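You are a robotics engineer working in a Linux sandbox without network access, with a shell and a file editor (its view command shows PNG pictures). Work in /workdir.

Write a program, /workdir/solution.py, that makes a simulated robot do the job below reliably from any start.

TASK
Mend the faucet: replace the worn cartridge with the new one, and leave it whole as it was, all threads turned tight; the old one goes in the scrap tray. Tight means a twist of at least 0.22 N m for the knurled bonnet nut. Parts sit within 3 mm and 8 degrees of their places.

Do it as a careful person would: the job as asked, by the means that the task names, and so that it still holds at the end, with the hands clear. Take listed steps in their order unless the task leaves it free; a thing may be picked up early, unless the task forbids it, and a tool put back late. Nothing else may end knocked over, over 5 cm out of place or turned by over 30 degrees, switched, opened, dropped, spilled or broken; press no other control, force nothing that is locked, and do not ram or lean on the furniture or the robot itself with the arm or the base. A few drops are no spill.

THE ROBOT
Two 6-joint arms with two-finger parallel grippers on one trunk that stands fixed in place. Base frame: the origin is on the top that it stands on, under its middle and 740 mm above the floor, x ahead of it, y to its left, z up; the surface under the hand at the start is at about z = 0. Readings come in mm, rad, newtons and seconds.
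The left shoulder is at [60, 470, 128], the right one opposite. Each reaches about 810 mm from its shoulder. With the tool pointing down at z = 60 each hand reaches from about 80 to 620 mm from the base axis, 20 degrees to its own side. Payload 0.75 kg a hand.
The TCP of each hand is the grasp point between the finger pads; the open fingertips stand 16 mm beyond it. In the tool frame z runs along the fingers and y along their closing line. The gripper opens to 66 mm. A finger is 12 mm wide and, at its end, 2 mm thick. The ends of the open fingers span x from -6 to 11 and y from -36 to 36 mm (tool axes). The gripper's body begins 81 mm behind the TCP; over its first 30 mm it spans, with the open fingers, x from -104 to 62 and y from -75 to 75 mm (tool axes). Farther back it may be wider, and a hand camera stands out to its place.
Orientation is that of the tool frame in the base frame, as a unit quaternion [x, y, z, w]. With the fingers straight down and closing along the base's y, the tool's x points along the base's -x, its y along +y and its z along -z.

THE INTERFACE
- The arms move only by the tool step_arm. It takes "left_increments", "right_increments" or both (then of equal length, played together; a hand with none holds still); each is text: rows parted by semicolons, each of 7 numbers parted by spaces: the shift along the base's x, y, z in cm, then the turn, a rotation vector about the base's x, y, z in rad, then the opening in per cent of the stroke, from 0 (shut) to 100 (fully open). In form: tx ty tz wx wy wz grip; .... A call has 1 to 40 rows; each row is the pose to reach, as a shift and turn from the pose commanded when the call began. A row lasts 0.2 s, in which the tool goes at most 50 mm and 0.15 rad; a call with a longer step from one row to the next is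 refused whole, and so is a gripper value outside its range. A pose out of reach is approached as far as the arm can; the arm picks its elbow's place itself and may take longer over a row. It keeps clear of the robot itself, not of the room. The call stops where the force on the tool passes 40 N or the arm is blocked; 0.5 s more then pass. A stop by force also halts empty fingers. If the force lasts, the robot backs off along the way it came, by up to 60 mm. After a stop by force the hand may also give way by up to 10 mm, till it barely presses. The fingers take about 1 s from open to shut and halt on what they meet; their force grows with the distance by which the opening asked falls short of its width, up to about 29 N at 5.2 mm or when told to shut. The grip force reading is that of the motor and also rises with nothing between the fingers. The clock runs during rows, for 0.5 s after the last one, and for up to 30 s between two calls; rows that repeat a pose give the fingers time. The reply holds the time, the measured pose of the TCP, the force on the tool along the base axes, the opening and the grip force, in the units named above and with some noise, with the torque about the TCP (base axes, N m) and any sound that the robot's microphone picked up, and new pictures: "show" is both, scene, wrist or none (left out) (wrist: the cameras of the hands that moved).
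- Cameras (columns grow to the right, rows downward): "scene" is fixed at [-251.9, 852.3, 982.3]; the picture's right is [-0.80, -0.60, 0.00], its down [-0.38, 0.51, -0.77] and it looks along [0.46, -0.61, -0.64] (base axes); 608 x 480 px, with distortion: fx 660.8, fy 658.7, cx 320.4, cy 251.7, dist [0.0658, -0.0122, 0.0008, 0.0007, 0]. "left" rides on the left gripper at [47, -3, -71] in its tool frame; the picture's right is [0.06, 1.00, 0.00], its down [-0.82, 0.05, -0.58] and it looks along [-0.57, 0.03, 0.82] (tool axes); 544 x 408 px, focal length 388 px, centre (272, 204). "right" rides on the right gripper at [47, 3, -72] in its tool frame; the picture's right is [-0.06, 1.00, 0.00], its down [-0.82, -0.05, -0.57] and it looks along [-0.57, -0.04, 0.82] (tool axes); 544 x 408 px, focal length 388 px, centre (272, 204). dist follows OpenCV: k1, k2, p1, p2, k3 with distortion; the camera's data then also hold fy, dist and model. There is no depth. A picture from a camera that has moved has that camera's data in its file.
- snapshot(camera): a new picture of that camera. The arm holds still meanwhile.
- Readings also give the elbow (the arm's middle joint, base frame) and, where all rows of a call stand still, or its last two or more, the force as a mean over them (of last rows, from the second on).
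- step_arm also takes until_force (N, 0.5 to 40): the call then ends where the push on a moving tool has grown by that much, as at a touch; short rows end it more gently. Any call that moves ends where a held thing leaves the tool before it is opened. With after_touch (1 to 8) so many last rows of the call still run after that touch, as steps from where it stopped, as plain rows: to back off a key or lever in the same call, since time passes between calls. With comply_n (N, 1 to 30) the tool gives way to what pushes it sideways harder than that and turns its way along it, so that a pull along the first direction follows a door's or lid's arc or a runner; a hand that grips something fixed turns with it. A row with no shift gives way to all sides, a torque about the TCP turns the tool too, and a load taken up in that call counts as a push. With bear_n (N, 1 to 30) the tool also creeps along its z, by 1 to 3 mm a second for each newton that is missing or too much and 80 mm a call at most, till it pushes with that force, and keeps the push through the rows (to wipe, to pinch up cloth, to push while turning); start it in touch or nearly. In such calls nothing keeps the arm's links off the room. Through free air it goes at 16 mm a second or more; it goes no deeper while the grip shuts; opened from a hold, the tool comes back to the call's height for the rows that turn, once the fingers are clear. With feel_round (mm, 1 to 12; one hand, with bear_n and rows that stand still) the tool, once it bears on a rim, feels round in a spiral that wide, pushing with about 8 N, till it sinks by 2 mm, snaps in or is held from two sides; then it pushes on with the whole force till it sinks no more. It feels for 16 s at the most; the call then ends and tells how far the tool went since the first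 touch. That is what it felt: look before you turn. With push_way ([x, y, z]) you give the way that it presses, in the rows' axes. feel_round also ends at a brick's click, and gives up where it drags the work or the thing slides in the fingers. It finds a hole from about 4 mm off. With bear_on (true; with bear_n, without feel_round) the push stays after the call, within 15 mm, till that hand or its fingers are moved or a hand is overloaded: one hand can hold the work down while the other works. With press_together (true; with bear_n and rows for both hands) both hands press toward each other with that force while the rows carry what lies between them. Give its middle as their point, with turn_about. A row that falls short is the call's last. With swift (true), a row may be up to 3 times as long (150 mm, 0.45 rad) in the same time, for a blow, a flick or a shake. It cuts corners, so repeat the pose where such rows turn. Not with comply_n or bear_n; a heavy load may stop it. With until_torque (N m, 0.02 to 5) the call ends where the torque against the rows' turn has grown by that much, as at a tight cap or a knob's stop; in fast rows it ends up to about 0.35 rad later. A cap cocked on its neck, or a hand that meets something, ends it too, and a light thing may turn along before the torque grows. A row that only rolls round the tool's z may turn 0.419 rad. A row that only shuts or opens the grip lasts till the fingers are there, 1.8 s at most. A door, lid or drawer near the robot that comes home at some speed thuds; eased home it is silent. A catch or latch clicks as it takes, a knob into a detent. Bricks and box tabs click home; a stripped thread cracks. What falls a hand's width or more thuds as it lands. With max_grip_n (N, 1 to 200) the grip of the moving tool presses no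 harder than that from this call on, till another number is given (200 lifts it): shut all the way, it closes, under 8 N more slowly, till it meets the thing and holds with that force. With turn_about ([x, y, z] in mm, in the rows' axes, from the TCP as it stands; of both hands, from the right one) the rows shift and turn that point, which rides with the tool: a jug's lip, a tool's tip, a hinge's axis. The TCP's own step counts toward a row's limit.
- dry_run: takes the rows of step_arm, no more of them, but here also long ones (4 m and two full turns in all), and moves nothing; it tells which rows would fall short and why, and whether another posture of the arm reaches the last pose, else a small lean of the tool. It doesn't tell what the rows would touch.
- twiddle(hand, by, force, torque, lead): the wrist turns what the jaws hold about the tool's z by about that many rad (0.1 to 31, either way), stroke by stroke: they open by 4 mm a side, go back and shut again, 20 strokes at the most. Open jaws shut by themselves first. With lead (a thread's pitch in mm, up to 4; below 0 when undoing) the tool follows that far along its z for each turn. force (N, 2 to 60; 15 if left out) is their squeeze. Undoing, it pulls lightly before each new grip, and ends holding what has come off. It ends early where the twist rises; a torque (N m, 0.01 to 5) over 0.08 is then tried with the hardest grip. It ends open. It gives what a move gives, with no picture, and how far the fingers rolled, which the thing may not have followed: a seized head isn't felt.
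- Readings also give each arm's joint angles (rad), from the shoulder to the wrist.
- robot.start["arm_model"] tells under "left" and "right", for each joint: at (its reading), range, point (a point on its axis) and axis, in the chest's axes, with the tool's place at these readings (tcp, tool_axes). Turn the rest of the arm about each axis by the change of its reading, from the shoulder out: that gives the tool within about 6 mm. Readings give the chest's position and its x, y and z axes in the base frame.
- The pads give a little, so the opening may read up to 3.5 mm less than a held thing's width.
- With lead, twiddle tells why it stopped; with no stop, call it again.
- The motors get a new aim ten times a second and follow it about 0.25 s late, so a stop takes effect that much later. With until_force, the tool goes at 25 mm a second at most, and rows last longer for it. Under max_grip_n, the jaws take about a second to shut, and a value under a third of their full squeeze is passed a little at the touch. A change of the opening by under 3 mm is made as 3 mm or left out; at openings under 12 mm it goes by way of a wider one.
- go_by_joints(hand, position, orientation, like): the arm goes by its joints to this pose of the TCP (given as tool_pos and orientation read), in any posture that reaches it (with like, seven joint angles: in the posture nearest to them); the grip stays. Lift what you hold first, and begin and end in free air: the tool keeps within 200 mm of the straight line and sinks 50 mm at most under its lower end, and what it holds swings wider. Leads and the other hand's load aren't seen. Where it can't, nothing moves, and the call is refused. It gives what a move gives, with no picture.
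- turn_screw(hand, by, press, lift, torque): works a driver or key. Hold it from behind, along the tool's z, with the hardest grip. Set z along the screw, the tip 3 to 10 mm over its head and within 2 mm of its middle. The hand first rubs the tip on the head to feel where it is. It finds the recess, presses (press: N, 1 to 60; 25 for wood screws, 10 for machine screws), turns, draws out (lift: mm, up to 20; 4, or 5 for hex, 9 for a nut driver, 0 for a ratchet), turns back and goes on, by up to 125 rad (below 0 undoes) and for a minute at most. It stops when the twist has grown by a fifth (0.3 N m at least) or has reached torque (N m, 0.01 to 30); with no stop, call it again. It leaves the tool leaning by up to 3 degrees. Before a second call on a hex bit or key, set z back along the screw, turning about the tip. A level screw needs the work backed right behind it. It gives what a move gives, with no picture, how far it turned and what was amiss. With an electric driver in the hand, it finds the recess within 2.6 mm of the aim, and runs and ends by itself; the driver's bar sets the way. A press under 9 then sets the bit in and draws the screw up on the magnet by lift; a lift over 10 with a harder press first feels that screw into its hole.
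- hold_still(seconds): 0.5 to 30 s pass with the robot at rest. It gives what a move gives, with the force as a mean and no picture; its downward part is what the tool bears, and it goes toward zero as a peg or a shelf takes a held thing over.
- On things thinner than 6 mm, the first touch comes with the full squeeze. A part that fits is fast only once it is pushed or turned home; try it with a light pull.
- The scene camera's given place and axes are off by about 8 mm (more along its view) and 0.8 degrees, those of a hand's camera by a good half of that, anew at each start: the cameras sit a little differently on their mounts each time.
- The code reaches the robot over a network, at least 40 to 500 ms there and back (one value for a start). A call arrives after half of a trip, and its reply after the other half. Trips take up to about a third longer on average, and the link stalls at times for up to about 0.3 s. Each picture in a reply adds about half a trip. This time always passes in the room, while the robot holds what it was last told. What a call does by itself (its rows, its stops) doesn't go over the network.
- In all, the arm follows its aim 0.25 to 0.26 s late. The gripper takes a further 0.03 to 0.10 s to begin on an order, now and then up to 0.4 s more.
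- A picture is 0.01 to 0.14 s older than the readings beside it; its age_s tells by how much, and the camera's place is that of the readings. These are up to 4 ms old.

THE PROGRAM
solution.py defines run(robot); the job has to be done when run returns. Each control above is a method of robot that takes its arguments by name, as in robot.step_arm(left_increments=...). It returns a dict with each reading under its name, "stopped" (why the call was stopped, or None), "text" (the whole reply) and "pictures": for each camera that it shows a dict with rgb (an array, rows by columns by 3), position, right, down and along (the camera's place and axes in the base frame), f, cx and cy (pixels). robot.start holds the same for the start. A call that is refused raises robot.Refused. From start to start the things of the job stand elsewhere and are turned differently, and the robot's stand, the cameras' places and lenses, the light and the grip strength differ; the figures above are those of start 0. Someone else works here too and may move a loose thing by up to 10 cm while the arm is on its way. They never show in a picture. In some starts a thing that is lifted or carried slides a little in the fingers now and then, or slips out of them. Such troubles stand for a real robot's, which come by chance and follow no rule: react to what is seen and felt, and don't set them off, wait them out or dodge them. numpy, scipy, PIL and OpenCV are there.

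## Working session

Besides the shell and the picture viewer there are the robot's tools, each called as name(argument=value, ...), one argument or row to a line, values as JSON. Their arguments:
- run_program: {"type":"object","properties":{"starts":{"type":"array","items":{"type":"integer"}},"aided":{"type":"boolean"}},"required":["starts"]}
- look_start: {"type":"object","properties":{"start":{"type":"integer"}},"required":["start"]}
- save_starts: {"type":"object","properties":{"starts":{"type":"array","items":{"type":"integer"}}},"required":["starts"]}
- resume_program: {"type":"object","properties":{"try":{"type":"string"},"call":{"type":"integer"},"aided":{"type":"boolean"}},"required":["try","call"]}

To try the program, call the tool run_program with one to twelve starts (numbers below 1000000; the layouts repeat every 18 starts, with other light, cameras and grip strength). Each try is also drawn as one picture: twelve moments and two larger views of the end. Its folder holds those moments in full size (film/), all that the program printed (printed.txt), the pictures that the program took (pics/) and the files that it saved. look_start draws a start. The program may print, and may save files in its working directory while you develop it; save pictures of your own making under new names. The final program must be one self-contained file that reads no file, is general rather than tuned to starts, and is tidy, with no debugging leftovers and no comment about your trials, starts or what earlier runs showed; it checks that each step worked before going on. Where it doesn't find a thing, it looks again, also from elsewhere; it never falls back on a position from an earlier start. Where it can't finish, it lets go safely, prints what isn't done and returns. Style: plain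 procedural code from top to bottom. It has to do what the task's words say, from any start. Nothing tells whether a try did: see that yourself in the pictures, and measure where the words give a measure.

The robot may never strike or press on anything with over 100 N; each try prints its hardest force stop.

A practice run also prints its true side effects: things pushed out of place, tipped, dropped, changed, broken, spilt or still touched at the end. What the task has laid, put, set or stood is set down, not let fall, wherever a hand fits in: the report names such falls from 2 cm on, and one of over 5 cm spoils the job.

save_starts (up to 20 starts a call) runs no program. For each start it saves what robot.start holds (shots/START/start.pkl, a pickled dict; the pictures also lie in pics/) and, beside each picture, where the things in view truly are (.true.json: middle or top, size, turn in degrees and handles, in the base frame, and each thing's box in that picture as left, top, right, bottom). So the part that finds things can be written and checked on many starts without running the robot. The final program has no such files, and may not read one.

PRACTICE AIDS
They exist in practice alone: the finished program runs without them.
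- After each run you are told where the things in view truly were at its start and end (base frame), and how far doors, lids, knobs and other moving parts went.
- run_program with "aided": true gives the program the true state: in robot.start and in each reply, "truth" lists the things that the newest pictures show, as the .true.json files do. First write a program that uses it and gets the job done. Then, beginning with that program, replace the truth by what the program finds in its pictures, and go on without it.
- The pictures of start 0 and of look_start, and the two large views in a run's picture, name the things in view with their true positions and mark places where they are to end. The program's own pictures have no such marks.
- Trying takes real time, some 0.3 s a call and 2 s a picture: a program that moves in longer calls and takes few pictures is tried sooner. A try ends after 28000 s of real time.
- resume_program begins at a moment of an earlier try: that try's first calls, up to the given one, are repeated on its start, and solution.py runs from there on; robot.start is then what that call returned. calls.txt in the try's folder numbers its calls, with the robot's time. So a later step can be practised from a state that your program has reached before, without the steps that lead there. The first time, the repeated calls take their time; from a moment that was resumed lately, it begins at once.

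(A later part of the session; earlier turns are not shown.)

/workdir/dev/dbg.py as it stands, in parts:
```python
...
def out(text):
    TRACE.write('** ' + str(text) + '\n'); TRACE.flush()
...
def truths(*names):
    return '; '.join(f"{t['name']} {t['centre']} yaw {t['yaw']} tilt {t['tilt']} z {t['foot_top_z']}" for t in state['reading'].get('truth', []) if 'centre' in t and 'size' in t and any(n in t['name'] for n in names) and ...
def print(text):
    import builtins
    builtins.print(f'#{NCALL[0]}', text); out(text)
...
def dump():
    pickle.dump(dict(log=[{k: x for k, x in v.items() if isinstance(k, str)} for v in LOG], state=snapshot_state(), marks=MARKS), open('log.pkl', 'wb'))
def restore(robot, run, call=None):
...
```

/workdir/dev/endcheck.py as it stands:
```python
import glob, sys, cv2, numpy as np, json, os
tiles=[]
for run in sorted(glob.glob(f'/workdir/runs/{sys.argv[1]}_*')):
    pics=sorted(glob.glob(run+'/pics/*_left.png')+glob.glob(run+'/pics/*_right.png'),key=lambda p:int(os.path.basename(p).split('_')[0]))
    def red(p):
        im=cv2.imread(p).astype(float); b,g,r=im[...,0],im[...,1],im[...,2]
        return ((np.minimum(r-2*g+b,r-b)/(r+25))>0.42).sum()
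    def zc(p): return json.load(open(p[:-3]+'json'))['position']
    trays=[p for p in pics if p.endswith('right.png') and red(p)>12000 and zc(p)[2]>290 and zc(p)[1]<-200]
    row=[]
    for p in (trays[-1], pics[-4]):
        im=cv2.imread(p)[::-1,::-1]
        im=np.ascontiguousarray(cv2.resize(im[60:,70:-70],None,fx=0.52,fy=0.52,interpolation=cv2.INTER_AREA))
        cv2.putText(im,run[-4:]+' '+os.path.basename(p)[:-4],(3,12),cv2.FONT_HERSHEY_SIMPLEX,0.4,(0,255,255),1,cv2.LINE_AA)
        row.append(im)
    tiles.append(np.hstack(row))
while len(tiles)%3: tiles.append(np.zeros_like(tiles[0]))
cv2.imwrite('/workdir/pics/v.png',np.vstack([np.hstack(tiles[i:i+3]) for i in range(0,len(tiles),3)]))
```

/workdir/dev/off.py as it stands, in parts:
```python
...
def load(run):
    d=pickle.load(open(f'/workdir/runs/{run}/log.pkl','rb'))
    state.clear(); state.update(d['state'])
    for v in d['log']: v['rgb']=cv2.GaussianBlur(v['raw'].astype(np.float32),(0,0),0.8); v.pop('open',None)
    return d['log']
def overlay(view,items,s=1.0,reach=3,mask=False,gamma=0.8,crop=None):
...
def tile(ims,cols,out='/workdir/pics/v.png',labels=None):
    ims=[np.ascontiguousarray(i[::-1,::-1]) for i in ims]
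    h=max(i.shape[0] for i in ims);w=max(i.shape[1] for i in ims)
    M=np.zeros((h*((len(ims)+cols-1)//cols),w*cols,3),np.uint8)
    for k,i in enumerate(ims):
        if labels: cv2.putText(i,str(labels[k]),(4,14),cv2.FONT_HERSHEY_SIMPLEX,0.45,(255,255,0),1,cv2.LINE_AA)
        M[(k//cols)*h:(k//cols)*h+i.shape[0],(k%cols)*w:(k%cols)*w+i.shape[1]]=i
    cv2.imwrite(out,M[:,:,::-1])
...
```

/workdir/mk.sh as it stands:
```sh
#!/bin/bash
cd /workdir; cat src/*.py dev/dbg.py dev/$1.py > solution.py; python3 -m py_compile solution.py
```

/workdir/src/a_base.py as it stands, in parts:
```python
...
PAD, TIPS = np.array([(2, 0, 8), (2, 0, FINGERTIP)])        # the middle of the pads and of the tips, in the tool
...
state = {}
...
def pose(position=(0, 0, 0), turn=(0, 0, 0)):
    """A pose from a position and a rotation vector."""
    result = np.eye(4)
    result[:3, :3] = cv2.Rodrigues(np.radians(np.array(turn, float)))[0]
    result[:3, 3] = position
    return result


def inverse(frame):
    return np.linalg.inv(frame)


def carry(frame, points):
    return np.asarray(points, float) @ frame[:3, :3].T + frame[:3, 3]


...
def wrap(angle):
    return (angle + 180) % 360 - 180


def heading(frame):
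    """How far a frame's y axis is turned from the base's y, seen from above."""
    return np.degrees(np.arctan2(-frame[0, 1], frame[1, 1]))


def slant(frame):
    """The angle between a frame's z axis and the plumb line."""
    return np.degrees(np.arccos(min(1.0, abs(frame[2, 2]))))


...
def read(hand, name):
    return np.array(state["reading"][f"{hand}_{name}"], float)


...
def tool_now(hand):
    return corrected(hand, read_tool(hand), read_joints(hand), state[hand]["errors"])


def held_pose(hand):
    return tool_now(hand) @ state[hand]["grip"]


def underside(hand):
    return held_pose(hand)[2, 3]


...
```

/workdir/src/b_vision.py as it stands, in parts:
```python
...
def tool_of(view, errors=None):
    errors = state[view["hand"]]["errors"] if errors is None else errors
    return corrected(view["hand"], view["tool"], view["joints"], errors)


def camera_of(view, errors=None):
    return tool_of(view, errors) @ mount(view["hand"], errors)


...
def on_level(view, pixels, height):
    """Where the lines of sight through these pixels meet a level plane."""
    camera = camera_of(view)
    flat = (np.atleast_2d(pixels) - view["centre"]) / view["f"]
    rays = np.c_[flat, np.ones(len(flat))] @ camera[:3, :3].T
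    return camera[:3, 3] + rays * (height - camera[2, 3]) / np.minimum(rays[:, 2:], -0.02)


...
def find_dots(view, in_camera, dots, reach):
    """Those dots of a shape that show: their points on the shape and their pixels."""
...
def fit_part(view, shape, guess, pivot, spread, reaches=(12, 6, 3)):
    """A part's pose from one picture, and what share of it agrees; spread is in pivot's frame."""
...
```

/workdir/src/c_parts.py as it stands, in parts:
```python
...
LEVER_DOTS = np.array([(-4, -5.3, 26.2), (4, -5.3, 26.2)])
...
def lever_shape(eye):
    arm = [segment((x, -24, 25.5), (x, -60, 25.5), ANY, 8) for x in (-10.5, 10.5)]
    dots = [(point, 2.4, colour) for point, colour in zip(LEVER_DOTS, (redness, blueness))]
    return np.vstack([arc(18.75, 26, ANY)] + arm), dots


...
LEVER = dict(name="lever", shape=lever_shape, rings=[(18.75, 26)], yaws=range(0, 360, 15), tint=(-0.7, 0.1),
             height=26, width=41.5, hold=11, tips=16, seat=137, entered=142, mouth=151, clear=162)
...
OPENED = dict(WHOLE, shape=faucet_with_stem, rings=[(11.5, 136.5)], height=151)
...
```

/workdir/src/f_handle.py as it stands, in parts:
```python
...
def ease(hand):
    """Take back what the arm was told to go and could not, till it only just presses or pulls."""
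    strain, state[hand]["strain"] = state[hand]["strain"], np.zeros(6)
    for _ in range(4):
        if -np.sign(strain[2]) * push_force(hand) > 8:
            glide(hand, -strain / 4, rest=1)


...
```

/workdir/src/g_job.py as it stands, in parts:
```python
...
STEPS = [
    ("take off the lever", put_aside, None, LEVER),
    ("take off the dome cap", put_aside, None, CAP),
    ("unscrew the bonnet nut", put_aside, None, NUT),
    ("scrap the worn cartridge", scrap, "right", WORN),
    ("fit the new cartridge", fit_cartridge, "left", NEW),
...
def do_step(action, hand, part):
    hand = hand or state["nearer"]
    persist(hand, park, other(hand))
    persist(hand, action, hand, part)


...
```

```bash
cd /workdir; python3 dev/endcheck.py 061; ls runs/061_start7017/pics/*.png | sed 's/.*\///' | sort -n | tail -22 | tr '\n' ' '; echo;  ls runs/060_start6009/pics/*.png | sed 's/.*\///' | sort -n | tail -16 | tr '\n' ' '; echo; ls runs/060_start6011/pics/*.png | sed 's/.*\///' | sort -n | tail -14 | tr '\n' ' '
```

```text
308_left.png 311_left.png 316_left.png 318_left.png 323_left.png 341_left.png 397_left.png 408_right.png 412_right.png 417_right.png 431_right.png 501_right.png 505_right.png 509_right.png 519_right.png 560_right.png 604_right.png 654_right.png 725_right.png 729_right.png 734_right.png 742_right.png 
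386_left.png 390_left.png 400_left.png 449_left.png 460_right.png 464_right.png 469_right.png 480_right.png 557_right.png 561_right.png 566_right.png 575_right.png 610_right.png 615_right.png 620_right.png 628_right.png 
347_left.png 409_left.png 420_right.png 424_right.png 429_right.png 441_right.png 509_right.png 513_right.png 518_right.png 528_right.png 567_right.png 571_right.png 576_right.png 586_right.png 
```

View /workdir/pics/v.png

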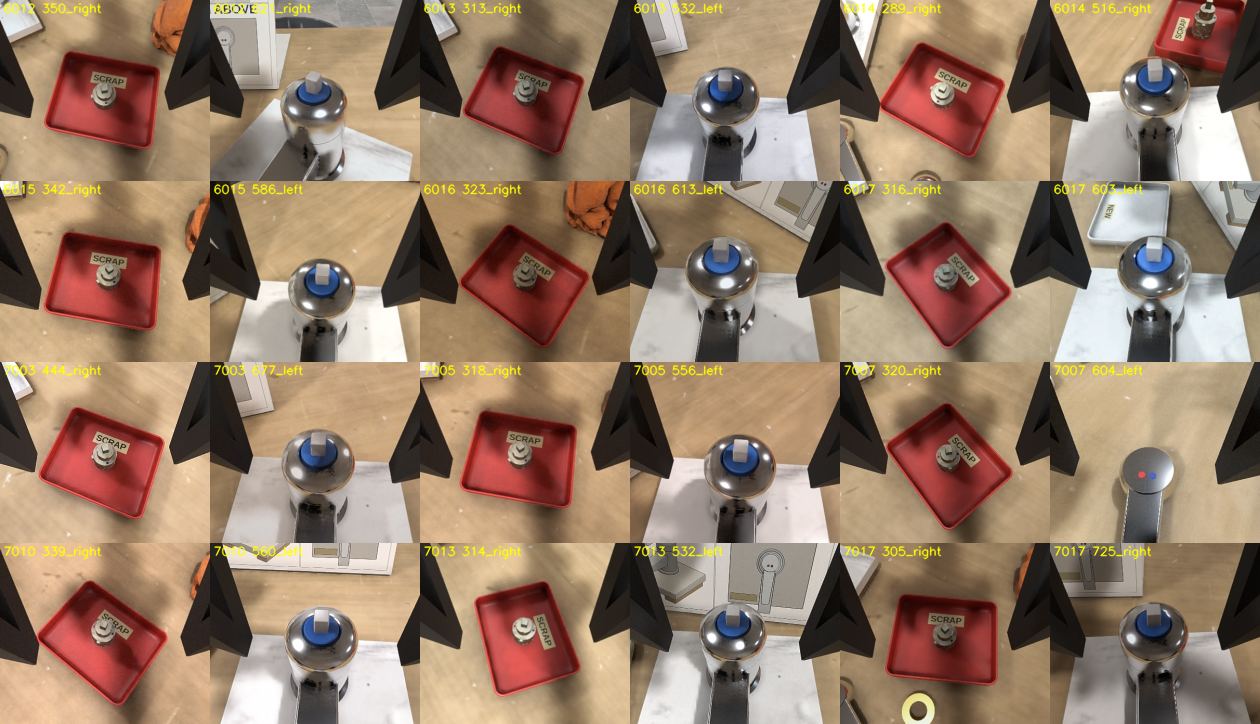

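```bash
cd /workdir; python3 - <<'EOF'
import glob,os,cv2,numpy as np
p=sorted(glob.glob('runs/061_start7007/pics/*_left.png'),key=lambda p:int(os.path.basename(p).split('_')[0]))[-8:]
ims=[]
for f in p:
    im=np.ascontiguousarray(cv2.resize(cv2.imread(f)[::-1,::-1],None,fx=.5,fy=.5,interpolation=cv2.INTER_AREA)); cv2.putText(im,os.path.basename(f),(3,12),0,0.4,(0,255,255)); ims.append(im)
cv2.imwrite('pics/v.png',np.vstack([np.hstack(ims[:4]),np.hstack(ims[4:])]))
EOF
cat > dev/lev.py <<'EOF'
_creep0 = creep
def creep(hand, stride, line=None):
    _creep0(hand, stride, line)
    if state[hand]['holding'] is LEVER and state['stage'] is OPENED and state['undone'] < 300 and 'new cartridge' not in state['places'] and 'dome cap' not in state['places']:
        out(f"      lever yaw {heading(held_pose(hand)):.1f} line {'-' if line is None else round(heading(line), 1)} faucet {heading(state[hand]['faucet']):.1f} z {underside(hand):.1f} F {read(hand, 'wrist_force')} T {read(hand, 'wrist_torque')}")
_look1 = look
def look(hand):
    v = _look1(hand)
    if state[hand]['holding'] is LEVER: out('      ' + truths('lever', 'faucet'))
    return v
EOF
./mk.sh lev
```

```text
(no output)
```

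View /workdir/pics/v.png

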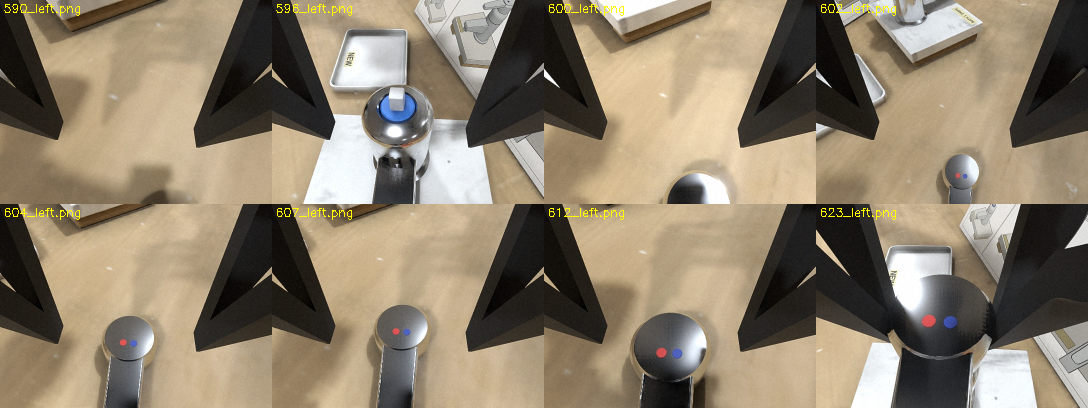

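run_program(
  starts=[7017,6011,6009],
  aided=true,
)

```text
start 7017: the program ran to its end; ended at 975 s after 613 calls; force stops 0; side effects: none; picture: runs/062_start7017/film.png
truly, at the start (base frame, mm): faucet middle [268.0, -67.0, 59.0], turned -83.0 degrees; new cartridge middle [298.0, 273.0, 37.0], turned -77.0 degrees; chrome dome cap middle [303.0, -63.0, 121.0], turned -83.0 degrees; chrome lever handle middle [265.0, -67.0, 150.0], turned -83.0 degrees; scrap tray top [301.0, -315.0, 4.0], turned -66.0 degrees; scrap tray middle [301.0, -315.0, 15.0], turned -66.0 degrees; white parts tray middle [301.0, 241.0, 8.0], turned -86.0 degrees; faucet leaflet middle [524.0, 181.0, 133.0], turned -86.0 degrees; orange crew t-shirt middle [507.0, -468.0, 44.0], its own corners (two of the hem, then the upper outer ends) [[413.0, -475.0, 3.0], [517.0, -449.0, 2.0], [426.0, -596.0, 12.0], [438.0, -408.0, 1.0]], the middle of its top edge [617.0, -499.0, 5.0], 12% lying open
truly, at the end (base frame, mm): faucet middle [267.0, -72.0, 59.0], turned -86.0 degrees; new cartridge middle [301.0, -70.0, 118.0], turned -86.0 degrees; chrome dome cap middle [303.0, -70.0, 121.0], turned -94.0 degrees; chrome lever handle middle [265.0, -72.0, 150.0], turned -87.0 degrees; worn cartridge middle [302.0, -314.0, 37.0], turned -109.0 degrees; scrap tray top [301.0, -314.0, 4.0], turned -66.0 degrees; scrap tray middle [301.0, -314.0, 15.0], turned -66.0 degrees; orange crew t-shirt middle [507.0, -468.0, 44.0], its own corners (two of the hem, then the upper outer ends) [[413.0, -475.0, 3.0], [517.0, -449.0, 2.0], [426.0, -596.0, 12.0], [438.0, -408.0, 1.0]], the middle of its top edge [617.0, -499.0, 5.0], 12% lying open; white parts tray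 middle [301.0, 241.0, 8.0], turned -86.0 degrees; faucet leaflet middle [524.0, 181.0, 133.0], turned -86.0 degrees
#613 undone -10 snapped True

start 6011: the program ran to its end; ended at 827 s after 565 calls; force stops 0; side effects: none; picture: runs/062_start6011/film.png
truly, at the start (base frame, mm): faucet middle [232.0, -51.0, 59.0], turned -117.0 degrees; new cartridge middle [351.0, 346.0, 37.0], turned 45.0 degrees; chrome dome cap middle [264.0, -67.0, 121.0], turned -117.0 degrees; chrome lever handle middle [230.0, -50.0, 150.0], turned -117.0 degrees; scrap tray top [282.0, -309.0, 4.0], turned -62.0 degrees; scrap tray middle [282.0, -309.0, 15.0], turned -62.0 degrees; white parts tray middle [312.0, 304.0, 8.0], turned -91.0 degrees; faucet leaflet middle [599.0, 190.0, 133.0], turned -92.0 degrees; orange crew t-shirt middle [557.0, -418.0, 44.0], its own corners (two of the hem, then the upper outer ends) [[463.0, -425.0, 3.0], [567.0, -399.0, 2.0], [476.0, -546.0, 12.0], [488.0, -358.0, 1.0]], the middle of its top edge [667.0, -449.0, 5.0], 12% lying open
truly, at the end (base frame, mm): faucet middle [233.0, -56.0, 59.0], turned -120.0 degrees; new cartridge middle [263.0, -73.0, 118.0], turned -119.0 degrees; chrome dome cap middle [264.0, -73.0, 121.0], turned -117.0 degrees; chrome lever handle middle [233.0, -52.0, 150.0], turned -124.0 degrees; worn cartridge middle [279.0, -306.0, 37.0], turned -144.0 degrees; scrap tray top [282.0, -309.0, 4.0], turned -62.0 degrees; scrap tray middle [282.0, -309.0, 15.0], turned -62.0 degrees; white parts tray middle [312.0, 304.0, 8.0], turned -91.0 degrees; orange crew t-shirt middle [557.0, -418.0, 44.0], its own corners (two of the hem, then the upper outer ends) [[463.0, -425.0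, 3.0], [567.0, -399.0, 2.0], [476.0, -546.0, 12.0], [488.0, -358.0, 1.0]], the middle of its top edge [667.0, -449.0, 5.0], 12% lying open
#565 undone 1 snapped True

start 6009: the program ran to its end; ended at 892 s after 612 calls; force stops 0; side effects: none; picture: runs/062_start6009/film.png
truly, at the start (base frame, mm): faucet middle [268.0, -67.0, 59.0], turned -83.0 degrees; new cartridge middle [298.0, 274.0, 37.0], turned -77.0 degrees; chrome dome cap middle [303.0, -63.0, 121.0], turned -83.0 degrees; chrome lever handle middle [265.0, -67.0, 150.0], turned -83.0 degrees; scrap tray top [301.0, -314.0, 4.0], turned -66.0 degrees; scrap tray middle [301.0, -314.0, 15.0], turned -66.0 degrees; white parts tray middle [301.0, 241.0, 8.0], turned -86.0 degrees; faucet leaflet middle [524.0, 181.0, 133.0], turned -86.0 degrees; orange crew t-shirt middle [507.0, -467.0, 44.0], its own corners (two of the hem, then the upper outer ends) [[413.0, -475.0, 3.0], [517.0, -449.0, 2.0], [426.0, -596.0, 12.0], [438.0, -408.0, 1.0]], the middle of its top edge [617.0, -499.0, 5.0], 12% lying open
truly, at the end (base frame, mm): faucet middle [269.0, -72.0, 59.0], turned -86.0 degrees; new cartridge middle [303.0, -70.0, 118.0], turned -84.0 degrees; knurled bonnet nut middle [304.0, -70.0, 117.0], turned 171.0 degrees; chrome dome cap middle [304.0, -70.0, 121.0], turned -82.0 degrees; chrome lever handle middle [267.0, -72.0, 150.0], turned -87.0 degrees; worn cartridge middle [300.0, -314.0, 37.0], turned -109.0 degrees; scrap tray top [301.0, -314.0, 4.0], turned -66.0 degrees; scrap tray middle [301.0, -314.0, 15.0], turned -66.0 degrees; orange crew t-shirt middle [507.0, -467.0, 44.0], its own corners (two of the hem, then the upper outer ends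) [[413.0, -475.0, 3.0], [517.0, -449.0, 2.0], [426.0, -596.0, 12.0], [438.0, -408.0, 1.0]], the middle of its top edge [617.0, -499.0, 5.0], 12% lying open; white parts tray middle [301.0, 241.0, 8.0], turned -86.0 degrees; faucet leaflet middle [524.0, 181.0, 133.0], turned -86.0 degrees
#612 undone -9 snapped True
```

```bash
cd /workdir; for s in 6011 7017; do echo "== $s"; awk '/press_on lever/{f=1} f' runs/062_start$s/trace.txt | grep -E '^\*\*|look [0-9]' | cut -c1-260 | sed -e 's/faucet \[/F[/; s/chrome //g' ; done; grep calibrate runs/062_start6011/trace.txt | grep '^\*\*'
```

```text
== 6011
** == call 511 press_on lever
   look 52 F[233.0, -56.0, 59.0] yaw -120.0 tilt 0 z [0.0, 117.0]; new cartridge [263.0, -73.0, 118.0] yaw -119.0 tilt 0 z [85.0, 151.0]; knurled bonnet nut [264.0, -73.0, 117.0] yaw -157.0 tilt 0 z [109.0, 125.0]; dome cap [264.0, -73.0, 121.0] y
**   locate #515 OPENED [273.1 -72.1   1. ] yaw -119.5 l moved [-0.1 -0.5  0.6] tilt 0 looks 1
   look 53 F[233.0, -56.0, 59.0] yaw -120.0 tilt 0 z [0.0, 117.0]; new cartridge [263.0, -73.0, 118.0] yaw -119.0 tilt 0 z [85.0, 151.0]; dome cap [264.0, -73.0, 121.0] yaw -117.0 tilt 0 z [107.0, 135.0]; lever handle [136.0, -233.0, 13.0] 
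**   locate #519 lever [ 158.2 -195.4    0.6] yaw -20.6 moved [-1.1 -1.   0.6] tilt 0 looks 1
   look 54 F[233.0, -56.0, 59.0] yaw -120.0 tilt 0 z [0.0, 117.0]; new cartridge [263.0, -73.0, 118.0] yaw -119.0 tilt 0 z [85.0, 151.0]; dome cap [264.0, -73.0, 121.0] yaw -117.0 tilt 0 z [107.0, 135.0]; lever handle [136.0, -233.0, 13.0] 
**   fit_upright #524 lever 0.84 moved [ 0.8  0.8 -0.5]
   look 55 F[233.0, -56.0, 59.0] yaw -120.0 tilt 0 z [0.0, 117.0]; new cartridge [263.0, -73.0, 118.0] yaw -119.0 tilt 0 z [85.0, 151.0]; dome cap [264.0, -73.0, 121.0] yaw -117.0 tilt 0 z [107.0, 135.0]; lever handle [236.0, -51.0, 178.0] 
**       F[233.0, -56.0, 59.0] yaw -120.0 tilt 0 z [0.0, 117.0]; lever handle [236.0, -51.0, 178.0] yaw -121.0 tilt 0 z [165.0, 191.0]
**   check_grip #533 0.84 [ -1.   -0.2 -19.2] yaw -86.2 lean [0.7 0.4]
**       lever yaw -119.5 line -119.5 faucet -119.5 z 154.0 F [1.5 2.  2.2] T [-0.08  0.02  0.07]
**       lever yaw -119.5 line -119.5 faucet -119.5 z 151.9 F [1.  2.  1.7] T [-0.12 -0.02  0.03]
**       lever yaw -119.5 line -119.5 faucet -119.5 z 150.6 F [1.1 1.2 2. ] T [-0.13  0.01  0.05]
**       lever yaw -119.5 line -119.5 faucet -119.5 z 148.1 F [0.5 1.1 1.2] T [-0.1   0.    0.09]
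**       lever yaw -119.5 line -119.5 faucet -119.5 z 145.6 F [0.7 0.9 2.8] T [-0.09  0.04  0.04]
**       lever yaw -119.5 line -119.5 faucet -119.5 z 142.5 F [1.4 2.1 1.3] T [-0.09  0.02  0.08]
**   feel_in #548 True 6 steps Fz 1..3 side 3 u=[272.8 -72.6 142.5]
**       lever yaw -119.5 line - faucet -119.5 z 139.8 F [1.6 3.1 1.7] T [-0.07 -0.02 -0.01]
**       lever yaw -119.5 line - faucet -119.5 z 138.5 F [1.1 3.1 6.1] T [-0.12  0.05  0.01]
**       lever yaw -119.3 line - faucet -119.5 z 138.4 F [2.4 3.9 9. ] T [-0.14  0.09  0.02]
**       lever yaw -119.5 line - faucet -119.5 z 138.3 F [ 2.1  2.5 10.5] T [-0.16  0.18  0.06]
**       lever yaw -119.5 line - faucet -119.5 z 138.2 F [-0.3  0.5 11.1] T [-0.15  0.14  0.01]
**       lever yaw -119.5 line - faucet -119.5 z 138.0 F [ 1.   0.4 15.7] T [-0.19  0.16 -0.05]
**       lever yaw -119.6 line - faucet -119.5 z 137.9 F [ 0.2  1.5 16.1] T [-0.14  0.12 -0.01]
**       lever yaw -119.6 line - faucet -119.5 z 137.8 F [ 0.2 -1.1 19.6] T [-0.23  0.12 -0.02]
**       lever yaw -119.6 line - faucet -119.5 z 137.8 F [-3.8 -7.2 17.5] T [ 0.07 -0.01  0.03]
**       #558 creep<creep<feel_in<press_on<persist heard: snap..
**       lever yaw -119.6 line - faucet -119.5 z 137.1 F [-0.2 -2.8 22.1] T [-0.42  0.37  0.02]
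**   feel_in #558 True 10 steps Fz 2..22 side 8 u=[273.5 -72.6 137.1]
** undone 1 snapped True
== 7017
** == call 544 press_on lever
   look 52 F[267.0, -72.0, 59.0] yaw -86.0 tilt 0 z [0.0, 117.0]; new cartridge [301.0, -70.0, 118.0] yaw -86.0 tilt 0 z [85.0, 151.0]; knurled bonnet nut [303.0, -70.0, 117.0] yaw -157.0 tilt 0 z [109.0, 125.0]; dome cap [303.0, -70.0, 121.0] yaw
**   locate #548 OPENED [313.5 -71.3   0.9] yaw -86.3 moved [-0.2 -0.8  1.4] tilt 0 looks 1
   look 53 F[267.0, -72.0, 59.0] yaw -86.0 tilt 0 z [0.0, 117.0]; new cartridge [301.0, -70.0, 118.0] yaw -86.0 tilt 0 z [85.0, 151.0]; dome cap [303.0, -70.0, 121.0] yaw -94.0 tilt 0 z [107.0, 135.0]; lever handle [134.0, -290.0, 13.0] yaw
**   locate #552 lever [ 158.9 -256.1    1.9] yaw -25.2 moved [-0.4 -0.7  1.9] tilt 0 looks 1
   look 54 F[267.0, -72.0, 59.0] yaw -86.0 tilt 0 z [0.0, 117.0]; new cartridge [301.0, -70.0, 118.0] yaw -86.0 tilt 0 z [85.0, 151.0]; dome cap [303.0, -70.0, 121.0] yaw -94.0 tilt 0 z [107.0, 135.0]; lever handle [134.0, -290.0, 13.0] yaw
**   fit_upright #559 lever 0.90 moved [ 0.4  0.4 -0.4]
   look 55 F[267.0, -72.0, 59.0] yaw -86.0 tilt 0 z [0.0, 117.0]; new cartridge [301.0, -70.0, 118.0] yaw -86.0 tilt 0 z [85.0, 151.0]; dome cap [303.0, -70.0, 121.0] yaw -94.0 tilt 0 z [107.0, 135.0]; lever handle [267.0, -71.0, 179.0] yaw
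**       F[267.0, -72.0, 59.0] yaw -86.0 tilt 0 z [0.0, 117.0]; lever handle [267.0, -71.0, 179.0] yaw -86.0 tilt 1 z [166.0, 193.0]
**   check_grip #574 0.97 [ -1.7  -0.  -19.6] yaw -89.4 lean [0.2 0. ]
**       lever yaw -86.4 line -86.3 faucet -86.3 z 155.6 F [1.3 1.2 0. ] T [-0.12 -0.02  0.03]
**       lever yaw -86.4 line -86.3 faucet -86.3 z 155.2 F [1.  0.9 0. ] T [-0.11 -0.01  0.04]
**       lever yaw -86.4 line -86.3 faucet -86.3 z 150.6 F [1.7 3.4 0.4] T [-0.06 -0.03  0.08]
**       lever yaw -86.4 line -86.3 faucet -86.3 z 148.9 F [1.2 2.8 1.3] T [-0.09 -0.04  0.03]
**       lever yaw -86.4 line -86.3 faucet -86.3 z 145.1 F [3.6 2.4 1.3] T [-0.09 -0.01  0.06]
**       lever yaw -86.4 line -86.3 faucet -86.3 z 144.7 F [2.2 1.5 2. ] T [-0.11  0.01  0.04]
**       lever yaw -86.4 line -86.3 faucet -86.3 z 142.1 F [2.4 2.1 0.8] T [-0.06  0.    0.  ]
**   feel_in #596 True 7 steps Fz 0..2 side 4 u=[313.5 -71.2 142.1]
**       lever yaw -86.4 line - faucet -86.3 z 141.1 F [1.4 0.3 0.3] T [-0.07  0.03  0.04]
**       lever yaw -86.5 line - faucet -86.3 z 139.1 F [1.1 1.2 0.4] T [-0.09  0.01  0.04]
**       lever yaw -86.5 line - faucet -86.3 z 137.8 F [4.3 3.9 9. ] T [-0.16  0.09  0.03]
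**       lever yaw -86.5 line - faucet -86.3 z 137.7 F [ 3.2  3.1 10.1] T [-0.19  0.13  0.02]
**       lever yaw -86.5 line - faucet -86.3 z 137.4 F [ 2.7  2.8 12.4] T [-0.26  0.14  0.01]
**       lever yaw -86.5 line - faucet -86.3 z 137.2 F [ 2.2  1.6 13. ] T [-0.22  0.09  0.01]
**       lever yaw -86.3 line - faucet -86.3 z 137.2 F [-1.6 -3.5 10.6] T [-0.04 -0.05 -0.05]
**       lever yaw -86.3 line - faucet -86.3 z 137.1 F [ 0.3  0.2 15.6] T [-0.17  0.09 -0.04]
**       lever yaw -86.3 line - faucet -86.3 z 137.1 F [ 0.2 -0.8 17.1] T [-0.21  0.08 -0.05]
**       lever yaw -86.3 line - faucet -86.3 z 137.0 F [-1.5 -4.1 18.5] T [-0.04  0.06  0.11]
**       #607 creep<creep<feel_in<press_on<persist heard: snap..
**       lever yaw -86.3 line - faucet -86.3 z 136.6 F [-2.3 -4.1 21.6] T [-0.34  0.12  0.06]
**   feel_in #607 True 11 steps Fz 0..22 side 6 u=[314.1 -71.1 136.6]
** undone -10 snapped True
**   calibrate #21 left [252.9 -70.7   0. ] yaw -117.0 lean [0. 0.] d=574 [ 0.   0.1 -0.2  1.3  2.2  3.1 -0.1  3.9  0.6  6.6 -4.5  0.3 -1.  -0.1]
**   calibrate #44 right [271.6 -65.6   0. ] yaw -116.6 lean [0. 0.] d=457 [ 0.   0.2 -0.8  0.  -1.7 -0.6  0.2 -1.1  1.1  1.3 -2.9  0.5  0.3 -0.1]
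```

```bash
cd /workdir; cat > dev/lev2.py <<'EOF'
def tr(hand, tag):
    look(hand)
    out(f"      {tag} z {tool_now(hand)[2,3]:.1f} hand yaw {heading(tool_now(hand)):.1f} F {read(hand, 'wrist_force')} T {read(hand, 'wrist_torque')} " + truths('lever', 'faucet'))
_creep0 = creep
def creep(hand, stride, line=None):
    _creep0(hand, stride, line)
    tr(hand, 'creep')
_open0 = open_hand
def open_hand(hand):
    ease(hand); tr(hand, 'eased')
    _open0(hand); tr(hand, 'open')
def run(robot):
    restore(robot, '062_start6011', 511)
    try:
        do_step(*STEPS[7][1:])
        tr('right', 'lifted')
    finally: dump()
EOF
./mk.sh lev2
```

```text
(no output)
```

resume_program(
  try="062_start6011",
  call=511,
  aided=true,
)

```text
start 6011: the program ran to its end; ended at 844 s after 73 calls; force stops 0; side effects: none; picture: runs/063_start6011/film.png
truly, at the start (base frame, mm): faucet middle [232.0, -51.0, 59.0], turned -117.0 degrees; new cartridge middle [351.0, 346.0, 37.0], turned 45.0 degrees; chrome dome cap middle [264.0, -67.0, 121.0], turned -117.0 degrees; chrome lever handle middle [230.0, -50.0, 150.0], turned -117.0 degrees; scrap tray top [282.0, -309.0, 4.0], turned -62.0 degrees; scrap tray middle [282.0, -309.0, 15.0], turned -62.0 degrees; white parts tray middle [312.0, 304.0, 8.0], turned -91.0 degrees; faucet leaflet middle [599.0, 190.0, 133.0], turned -92.0 degrees; orange crew t-shirt middle [557.0, -418.0, 44.0], its own corners (two of the hem, then the upper outer ends) [[463.0, -425.0, 3.0], [567.0, -399.0, 2.0], [476.0, -546.0, 12.0], [488.0, -358.0, 1.0]], the middle of its top edge [667.0, -449.0, 5.0], 12% lying open
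truly, at the end (base frame, mm): faucet middle [233.0, -56.0, 59.0], turned -120.0 degrees; new cartridge middle [263.0, -73.0, 118.0], turned -119.0 degrees; chrome dome cap middle [264.0, -73.0, 121.0], turned -117.0 degrees; chrome lever handle middle [232.0, -54.0, 150.0], turned -121.0 degrees; worn cartridge middle [279.0, -306.0, 37.0], turned -144.0 degrees; scrap tray top [282.0, -309.0, 4.0], turned -62.0 degrees; scrap tray middle [282.0, -309.0, 15.0], turned -62.0 degrees; white parts tray middle [312.0, 304.0, 8.0], turned -91.0 degrees; faucet leaflet middle [599.0, 190.0, 133.0], turned -92.0 degrees
```

```bash
cd /workdir; grep -E '^\*\*' runs/063_start6011/trace.txt | cut -c1-260 | sed -e 's/faucet \[/F[/; s/chrome //g'
```

```text
** == call 511 press_on lever
**   locate #515 OPENED [273.  -72.2   1. ] yaw -119.5 l moved [-0.2 -0.6  0.6] tilt 0 looks 1
**   locate #519 lever [ 158.5 -195.5    0.3] yaw -20.5 moved [-0.9 -1.1  0.3] tilt 0 looks 1
**   fit_upright #524 lever 0.97 moved [ 0.5  0.9 -0.1]
**   check_grip #533 0.89 [ -0.9  -0.2 -19.4] yaw -88.7 lean [ 0.7 -0. ]
**       creep z 175.0 hand yaw -30.8 F [ 0.4 -0.9  0.7] T [-0.05  0.05 -0.03] F[233.0, -56.0, 59.0] yaw -120.0 tilt 0 z [0.0, 117.0]; lever handle [232.0, -53.0, 168.0] yaw -121.0 tilt 1 z [154.0, 182.0]
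**       creep z 171.8 hand yaw -30.7 F [1.  1.4 1.7] T [-0.11  0.03 -0.04] F[233.0, -56.0, 59.0] yaw -120.0 tilt 0 z [0.0, 117.0]; lever handle [232.0, -52.0, 165.0] yaw -121.0 tilt 1 z [150.0, 179.0]
**       creep z 169.1 hand yaw -30.7 F [1.6 2.3 1.1] T [-0.08  0.02  0.  ] F[233.0, -56.0, 59.0] yaw -120.0 tilt 0 z [0.0, 117.0]; lever handle [232.0, -53.0, 162.0] yaw -121.0 tilt 1 z [147.0, 176.0]
**       creep z 165.2 hand yaw -30.6 F [0.9 2.4 2.1] T [-0.05  0.01 -0.02] F[233.0, -56.0, 59.0] yaw -120.0 tilt 0 z [0.0, 117.0]; lever handle [231.0, -54.0, 158.0] yaw -121.0 tilt 1 z [144.0, 172.0]
**       creep z 163.9 hand yaw -30.6 F [1.3 1.8 0.7] T [-0.1  -0.01  0.  ] F[233.0, -56.0, 59.0] yaw -120.0 tilt 0 z [0.0, 117.0]; lever handle [231.0, -54.0, 156.0] yaw -121.0 tilt 1 z [142.0, 171.0]
**       creep z 161.8 hand yaw -30.6 F [1.6 1.2 0.7] T [-0.07  0.06 -0.01] F[233.0, -56.0, 59.0] yaw -120.0 tilt 0 z [0.0, 117.0]; lever handle [231.0, -53.0, 154.0] yaw -121.0 tilt 1 z [140.0, 169.0]
**   feel_in #554 True 6 steps Fz 0..2 side 3 u=[273.2 -72.  142.4]
**       creep z 159.4 hand yaw -30.6 F [1.5 1.6 0.4] T [-0.12  0.05  0.01] F[233.0, -56.0, 59.0] yaw -120.0 tilt 0 z [0.0, 117.0]; lever handle [231.0, -53.0, 152.0] yaw -121.0 tilt 2 z [137.0, 166.0]
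**       creep z 157.9 hand yaw -30.6 F [1.5 1.8 3.9] T [-0.06  0.05 -0.04] F[233.0, -56.0, 59.0] yaw -120.0 tilt 0 z [0.0, 117.0]; lever handle [231.0, -53.0, 150.0] yaw -121.0 tilt 2 z [136.0, 165.0]
**       creep z 157.7 hand yaw -30.6 F [2.  2.  9.8] T [-0.11  0.21  0.02] F[233.0, -56.0, 59.0] yaw -120.0 tilt 0 z [0.0, 117.0]; lever handle [231.0, -53.0, 150.0] yaw -121.0 tilt 2 z [136.0, 165.0]
**       creep z 157.7 hand yaw -30.7 F [ 0.9  1.3 10.5] T [-0.19  0.11  0.01] F[233.0, -56.0, 59.0] yaw -120.0 tilt 0 z [0.0, 117.0]; lever handle [231.0, -53.0, 151.0] yaw -121.0 tilt 1 z [136.0, 165.0]
**       creep z 157.4 hand yaw -30.8 F [ 1.6  0.2 11.7] T [-0.23  0.1  -0.04] F[233.0, -56.0, 59.0] yaw -120.0 tilt 0 z [0.0, 117.0]; lever handle [232.0, -53.0, 150.0] yaw -121.0 tilt 1 z [136.0, 164.0]
**       creep z 157.3 hand yaw -30.8 F [-0.4 -1.  14.6] T [-0.23  0.15 -0.04] F[233.0, -56.0, 59.0] yaw -120.0 tilt 0 z [0.0, 117.0]; lever handle [232.0, -53.0, 150.0] yaw -121.0 tilt 1 z [136.0, 164.0]
**       creep z 157.3 hand yaw -30.8 F [-1.4 -4.6 12. ] T [ 0.06  0.06 -0.04] F[233.0, -56.0, 59.0] yaw -120.0 tilt 0 z [0.0, 117.0]; lever handle [232.0, -53.0, 150.0] yaw -121.0 tilt 1 z [136.0, 164.0]
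**       creep z 157.2 hand yaw -30.8 F [-0.8 -2.3 18. ] T [-0.15  0.19 -0.04] F[233.0, -56.0, 59.0] yaw -120.0 tilt 0 z [0.0, 117.0]; lever handle [232.0, -53.0, 150.0] yaw -121.0 tilt 1 z [136.0, 164.0]
**       creep z 157.0 hand yaw -30.7 F [-1.2 -2.3 19.2] T [-0.22  0.17 -0.05] F[233.0, -56.0, 59.0] yaw -120.0 tilt 0 z [0.0, 117.0]; lever handle [232.0, -53.0, 150.0] yaw -121.0 tilt 2 z [136.0, 164.0]
**       creep z 157.0 hand yaw -30.7 F [-0.6 -3.3 21.5] T [-0.17  0.17 -0.07] F[233.0, -56.0, 59.0] yaw -120.0 tilt 0 z [0.0, 117.0]; lever handle [232.0, -53.0, 150.0] yaw -121.0 tilt 2 z [135.0, 164.0]
**       #575 creep<creep<feel_in<press_on<persist heard: snap..
**       creep z 156.0 hand yaw -30.9 F [-2.8 -5.3 21.8] T [-0.25  0.12  0.02] F[233.0, -56.0, 59.0] yaw -120.0 tilt 0 z [0.0, 117.0]; lever handle [232.0, -54.0, 150.0] yaw -121.0 tilt 0 z [137.0, 163.0]
**   feel_in #576 True 11 steps Fz 1..21 side 6 u=[273.7 -72.2 136.6]
**       eased z 155.9 hand yaw -30.7 F [-2.7 -3.8  1.2] T [ 0.22 -0.06  0.03] F[233.0, -56.0, 59.0] yaw -120.0 tilt 0 z [0.0, 117.0]; lever handle [232.0, -54.0, 150.0] yaw -121.0 tilt 0 z [137.0, 163.0]
**       open z 155.7 hand yaw -30.8 F [1.4 2.5 0.3] T [-0.08  0.    0.01] F[233.0, -56.0, 59.0] yaw -120.0 tilt 0 z [0.0, 117.0]; lever handle [232.0, -54.0, 150.0] yaw -121.0 tilt 0 z [137.0, 163.0]
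**       lifted z 190.9 hand yaw -30.8 F [-2.4 -4.6 -2.4] T [ 0.07 -0.03  0.06] F[233.0, -56.0, 59.0] yaw -120.0 tilt 0 z [0.0, 117.0]; lever handle [232.0, -54.0, 150.0] yaw -121.0 tilt 0 z [137.0, 163.0]
```

```bash
cd /workdir; cat > dev/t70.py <<'EOF'
exec(open('/workdir/dev/off.py').read())
ims=[];labs=[]
for run in ('062_start6011','063_start6011','062_start7017','062_start6009'):
    log=load(run)
    v=[v for v in log if v['holding']=='lever' and 'put_on' in v['who']][0]
    tool=tool_of(v); guess=tool@v['grip']; pivot=tool@pose(PAD)
    found,ag=fit_part(v,lever_shape,guess,pivot,(3,0.7,3,1.5,3,8),(14,8,4,3,3))
    t=[t for t in v['truth'] if 'lever' in t['name']][0]
    print(run,'guess %.1f found %.1f true %s ag %.2f'%(heading(guess),heading(found),t['yaw'],ag))
    ims.append(overlay(v,[(lever_shape,inverse(camera_of(v))@found)],s=1.4,crop=(130,0,420,290)));labs.append(run)
tile(ims,4,labels=labs)
EOF
python3 dev/t70.py
```

```text
062_start6011 guess -120.4 found -121.0 true -121.0 ag 0.75
063_start6011 guess -120.1 found -120.4 true -120.0 ag 0.78
062_start7017 guess -86.6 found -85.9 true -86.0 ag 0.98
062_start6009 guess -86.7 found -86.9 true -87.0 ag 0.91
```

View /workdir/pics/v.png

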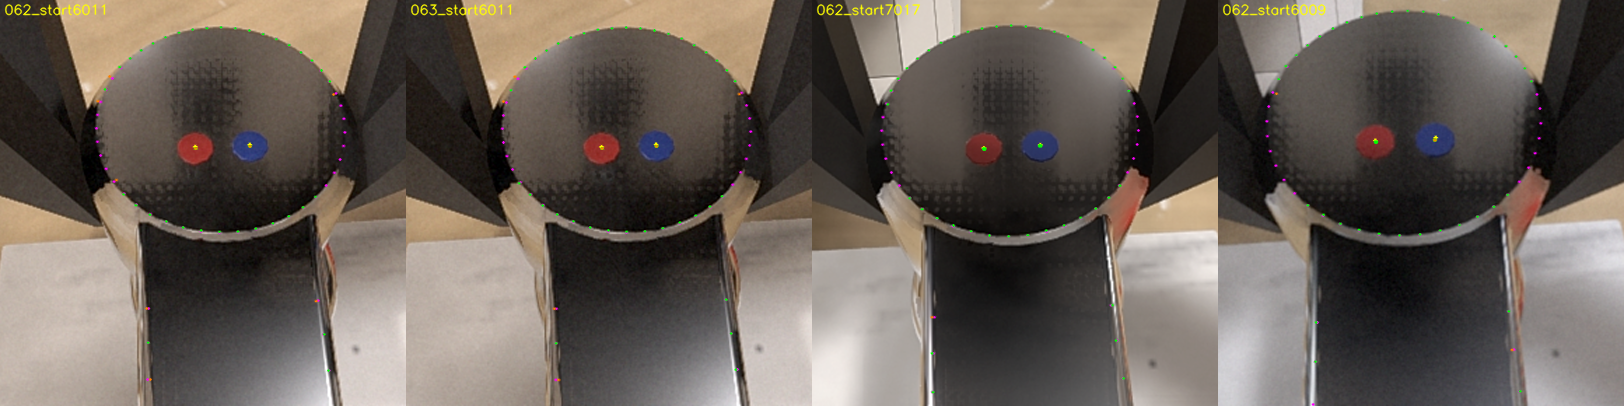

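```bash
cd /workdir; cat > dev/t71.py <<'EOF'
exec(open('/workdir/dev/off.py').read())
import os
from multiprocessing import Pool
def one(run):
    try: log=load(run)
    except Exception as e: return []
    rows=[]
    for v in log:
        if v['holding']=='lever' and 'check_grip' in v['who'] and v.get('truth') and ('put_on' in v['who'] or 'put_aside' in v['who']) and 'lay_down' not in v['who']:
            t=[t for t in v['truth'] if 'lever' in t['name']]
            if not t: continue
            h=v['hand']; state[h]['errors']=v['errors']; state[h]['mount']=v['mount']
            tool=tool_of(v); g=tool@v['grip']
            if slant(g)>15: continue
            tilt=slant(tool); pivot=tool@pose(PAD,(0,tilt,0))
            res=[]
            for tw in (0,-9,9):
                guess=pivot@pose(turn=(0,0,tw))@inverse(pivot)@g
                f,ag=fit_part(v,lever_shape,guess,pivot,(3,0.7,3,1.5,3,8),(14,8,4,3,3))
                res+=[wrap(heading(f)-t[0]['yaw']),ag]
            rows.append((run,'on' if 'put_on' in v['who'] else 'off',wrap(heading(g)-t[0]['yaw']),*res))
    return rows
runs=sorted(os.path.basename(os.path.dirname(p)) for p in glob.glob('/workdir/runs/0[56]*/log.pkl'))
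runs=[r for r in runs if int(r[:3])>=54]
with Pool(6) as p: rows=sum(p.map(one,runs),[])
a=np.array([r[2:] for r in rows])
for r in rows:
    if np.abs(np.array(r[2:])[[0,1,3,5]]).max()>2: print(r[0],r[1],' '.join('%6.2f'%x for x in r[2:]))
print(len(rows),'rms prior %.2f first %.2f'%(np.sqrt((a[:,0]**2).mean()),np.sqrt((a[:,1]**2).mean())),'max',np.abs(a[:,[0,1]]).max(0))
EOF
OMP_NUM_THREADS=1 python3 dev/t71.py
```

```text
054_start3000 off  -0.91  -1.57   0.85  10.97   0.72  -6.40   0.70
054_start3000 on  -1.16  -2.06   0.80   0.31   0.84  -4.32   0.80
054_start3010 on   0.51   1.11   0.90   4.42   0.74  -0.60   0.87
056_start4002 off   0.25  -0.17   0.75   7.67   0.51  -8.04   0.57
056_start4002 on  -0.36   0.53   0.78   9.05   0.50  -8.55   0.55
056_start4003 off  -0.00  -0.08   0.86   7.95   0.68  -8.65   0.70
056_start4003 on   0.96  -0.35   0.93   9.73   0.68  -3.75   0.71
056_start4004 off   0.47  -0.08   0.88   7.77   0.68  -0.59   0.84
056_start4004 on   1.32   1.44   0.93   7.59   0.65  -5.64   0.65
056_start4005 off   2.08   1.23   0.91   1.24   0.91   0.37   0.89
056_start4006 off  -0.29  -0.68   0.83   2.32   0.79  -0.65   0.85
056_start4006 on   1.21   0.14   0.86   3.54   0.77  -0.13   0.78
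056_start4007 off  -0.25   0.03   0.63  -0.16   0.79  -5.64   0.70
056_start4014 off   0.73   0.05   0.88   5.44   0.69  -3.98   0.80
056_start4014 on   1.12  -0.14   0.87  10.85   0.67  -5.08   0.80
056_start4015 off  -0.19  -0.36   0.81   2.08   0.91  -6.01   0.75
056_start4015 on   0.05   1.15   0.83   6.43   0.71  -1.13   0.80
056_start4017 off  -0.99  -1.01   0.95   6.07   0.73  -7.30   0.70
056_start4017 on  -2.82  -2.04   0.92   3.78   0.73  -9.32   0.70
056_start4018 off   0.89   0.17   0.79   2.31   0.82   0.14   0.79
056_start4018 on  -0.33  -0.32   0.89   5.53   0.71  -0.32   0.89
056_start4022 off   0.94   0.96   0.71   6.55   0.75  -0.57   0.73
057_start5016 off  -1.45  -2.04   0.94  -0.52   0.91  -2.07   0.94
057_start5016 on  -2.37  -1.75   0.91   0.28   0.84  -1.76   0.91
057_start5017 off   0.13  -1.82   0.72   2.16   0.70  -2.38   0.72
057_start5017 on   0.23  -2.00   0.90  -1.70   0.82  -2.26   0.90
057_start5018 off  -0.33  -0.69   0.86   7.92   0.67  -8.97   0.67
057_start5018 on  -1.06  -0.15   0.98   5.68   0.66  -8.73   0.72
057_start5019 off  -0.00   0.70   0.62   4.87   0.63  -6.87   0.67
057_start5019 on   0.34  -0.63   0.91   5.10   0.72  -2.85   0.80
057_start5020 off   0.02  -0.22   0.75   0.21   0.74  -9.69   0.48
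057_start5020 on  -2.24  -1.70   0.49   0.73   0.80 -10.70   0.64
057_start5021 on  -0.13  -1.43   0.84   1.97   0.88  -2.80   0.78
057_start5022 off   1.43   0.94   0.86   7.42   0.71  -2.56   0.84
057_start5022 on   1.49  -0.03   0.83   7.73   0.61  -8.32   0.77
057_start5024 on   0.98   1.06   0.86   1.07   0.86  -5.51   0.70
057_start5025 off  -0.52  -0.99   0.80   8.92   0.75 -10.26   0.73
057_start5025 on  -0.37  -1.40   0.82   2.64   0.80  -5.34   0.71
057_start5032 on   0.68   0.60   0.82   9.33   0.58  -5.93   0.69
058_start3000 off  -0.93  -1.41   0.91  -1.40   0.91  -7.74   0.71
058_start3004 off   0.28  -0.00   0.66  11.52   0.46  -9.40   0.58
058_start3004 on  -0.23  -0.25   0.84  -0.24   0.84  -5.54   0.73
058_start3010 off   1.21  -0.30   0.36   8.36   0.40  -8.31   0.34
058_start3010 on  -0.45   0.05   0.86   6.42   0.66  -0.73   0.82
058_start5032 off   0.06  -0.87   0.82   0.17   0.81  -5.63   0.75
058_start5032 on  -2.44  -0.21   0.93   1.85   0.87  -5.04   0.73
062_start6009 off   0.30   0.07   0.81  11.16   0.75  -6.94   0.68
062_start6009 on   0.33   0.03   0.93   8.43   0.72  -8.57   0.69
062_start6011 off  -0.36  -0.74   0.84   7.00   0.63   0.58   0.86
062_start6011 on   0.58  -0.05   0.75   4.35   0.86  -6.84   0.71
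062_start7017 off  -0.12  -0.61   0.87   0.47   0.95  -7.99   0.69
062_start7017 on  -0.58   0.10   0.98   5.69   0.68  -0.98   0.93
063_start6011 on  -0.14  -0.35   0.78   1.06   0.90 -10.11   0.74
62 rms prior 1.00 first 0.95 max [2.82 2.06]
```

```bash
cd /workdir; cat > dev/t72.py <<'EOF'
exec(open('/workdir/dev/off.py').read())
import os
from multiprocessing import Pool
def by_dots(view, place):
    in_camera = inverse(camera_of(view)) @ place
    dots = find_dots(view, in_camera, lever_shape(None)[1], 14)
    if len(dots) < 2:
        return None
    red, blue = on_level(view, [pixel for _, pixel in dots], carry(place, LEVER_DOTS)[:, 2:])
    x, y, _ = (blue - red) @ place[:3, :3]
    return place @ pose(turn=(0, 0, np.degrees(np.arctan2(y, x))))
def one(run):
    try: log=load(run)
    except Exception as e: return []
    rows=[]
    for v in log:
        if v['holding']=='lever' and 'check_grip' in v['who'] and v.get('truth') and ('put_on' in v['who'] or 'put_aside' in v['who']) and 'lay_down' not in v['who']:
            t=[t for t in v['truth'] if 'lever' in t['name']]
            if not t: continue
            h=v['hand']; state[h]['errors']=v['errors']; state[h]['mount']=v['mount']
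            tool=tool_of(v); g=tool@v['grip']
            if slant(g)>15: continue
            tilt=slant(tool); pivot=tool@pose(PAD,(0,tilt,0))
            res=[]
            for tw in (0,-9,9):
                guess=pivot@pose(turn=(0,0,tw))@inverse(pivot)@g
                f,ag=fit_part(v,lever_shape,guess,pivot,(3,0.7,3,1.5,3,8),(14,8,4,3,3))
                d=by_dots(v,f)
                if d is None: res+=[np.nan,np.nan,ag]; continue
                f2,ag2=fit_part(v,lever_shape,d,pivot,(3,0.7,3,1.5,3,1),(8,4,3))
                res+=[wrap(heading(d)-t[0]['yaw']),wrap(heading(f2)-t[0]['yaw']),ag2]
            rows.append((run,'on' if 'put_on' in v['who'] else 'off',wrap(heading(g)-t[0]['yaw']),*res))
    return rows
runs=sorted(os.path.basename(os.path.dirname(p)) for p in glob.glob('/workdir/runs/0[56]*/log.pkl'))
runs=[r for r in runs if int(r[:3])>=54]
with Pool(6) as p: rows=sum(p.map(one,runs),[])
a=np.array([r[2:] for r in rows])
for r in rows:
    x=np.array(r[2:])[[1,4,7]]
    if not np.abs(x).max()<2: print(r[0],r[1],' '.join('%6.2f'%x for x in r[2:]))
print(len(rows),'nan',np.isnan(a).sum(0)); print('mean',np.nanmean(a,0)); print('rms',np.sqrt(np.nanmean(a**2,0))); print('max',np.nanmax(np.abs(a),0))
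EOF
OMP_NUM_THREADS=1 python3 dev/t72.py
```

```text
056_start4017 on  -2.82  -2.09  -2.05   0.92  -1.96  -2.01   0.93  -2.07  -2.05   0.92
057_start5018 off  -0.33  -1.81  -1.03   0.86  -2.05  -1.03   0.88  -1.59  -1.02   0.86
057_start5022 on   1.49  -2.28  -0.72   0.92  -2.30  -0.91   0.76  -1.92  -0.68   0.92
057_start5024 on   0.98   2.38   2.92   0.80   2.38   2.92   0.80   3.58   2.99   0.88
058_start3010 off   1.21    nan    nan   0.36    nan    nan   0.40    nan    nan   0.34
62 nan [0 1 1 0 1 1 0 1 1 0]
mean [ 0.03 -0.05 -0.08  0.84 -0.2  -0.17  0.84  0.04  0.01  0.84]
rms [1.   0.88 0.83 0.85 0.89 0.91 0.85 0.91 0.78 0.85]
max [2.82 2.38 2.92 1.   2.38 2.92 1.   3.58 2.99 1.  ]
```

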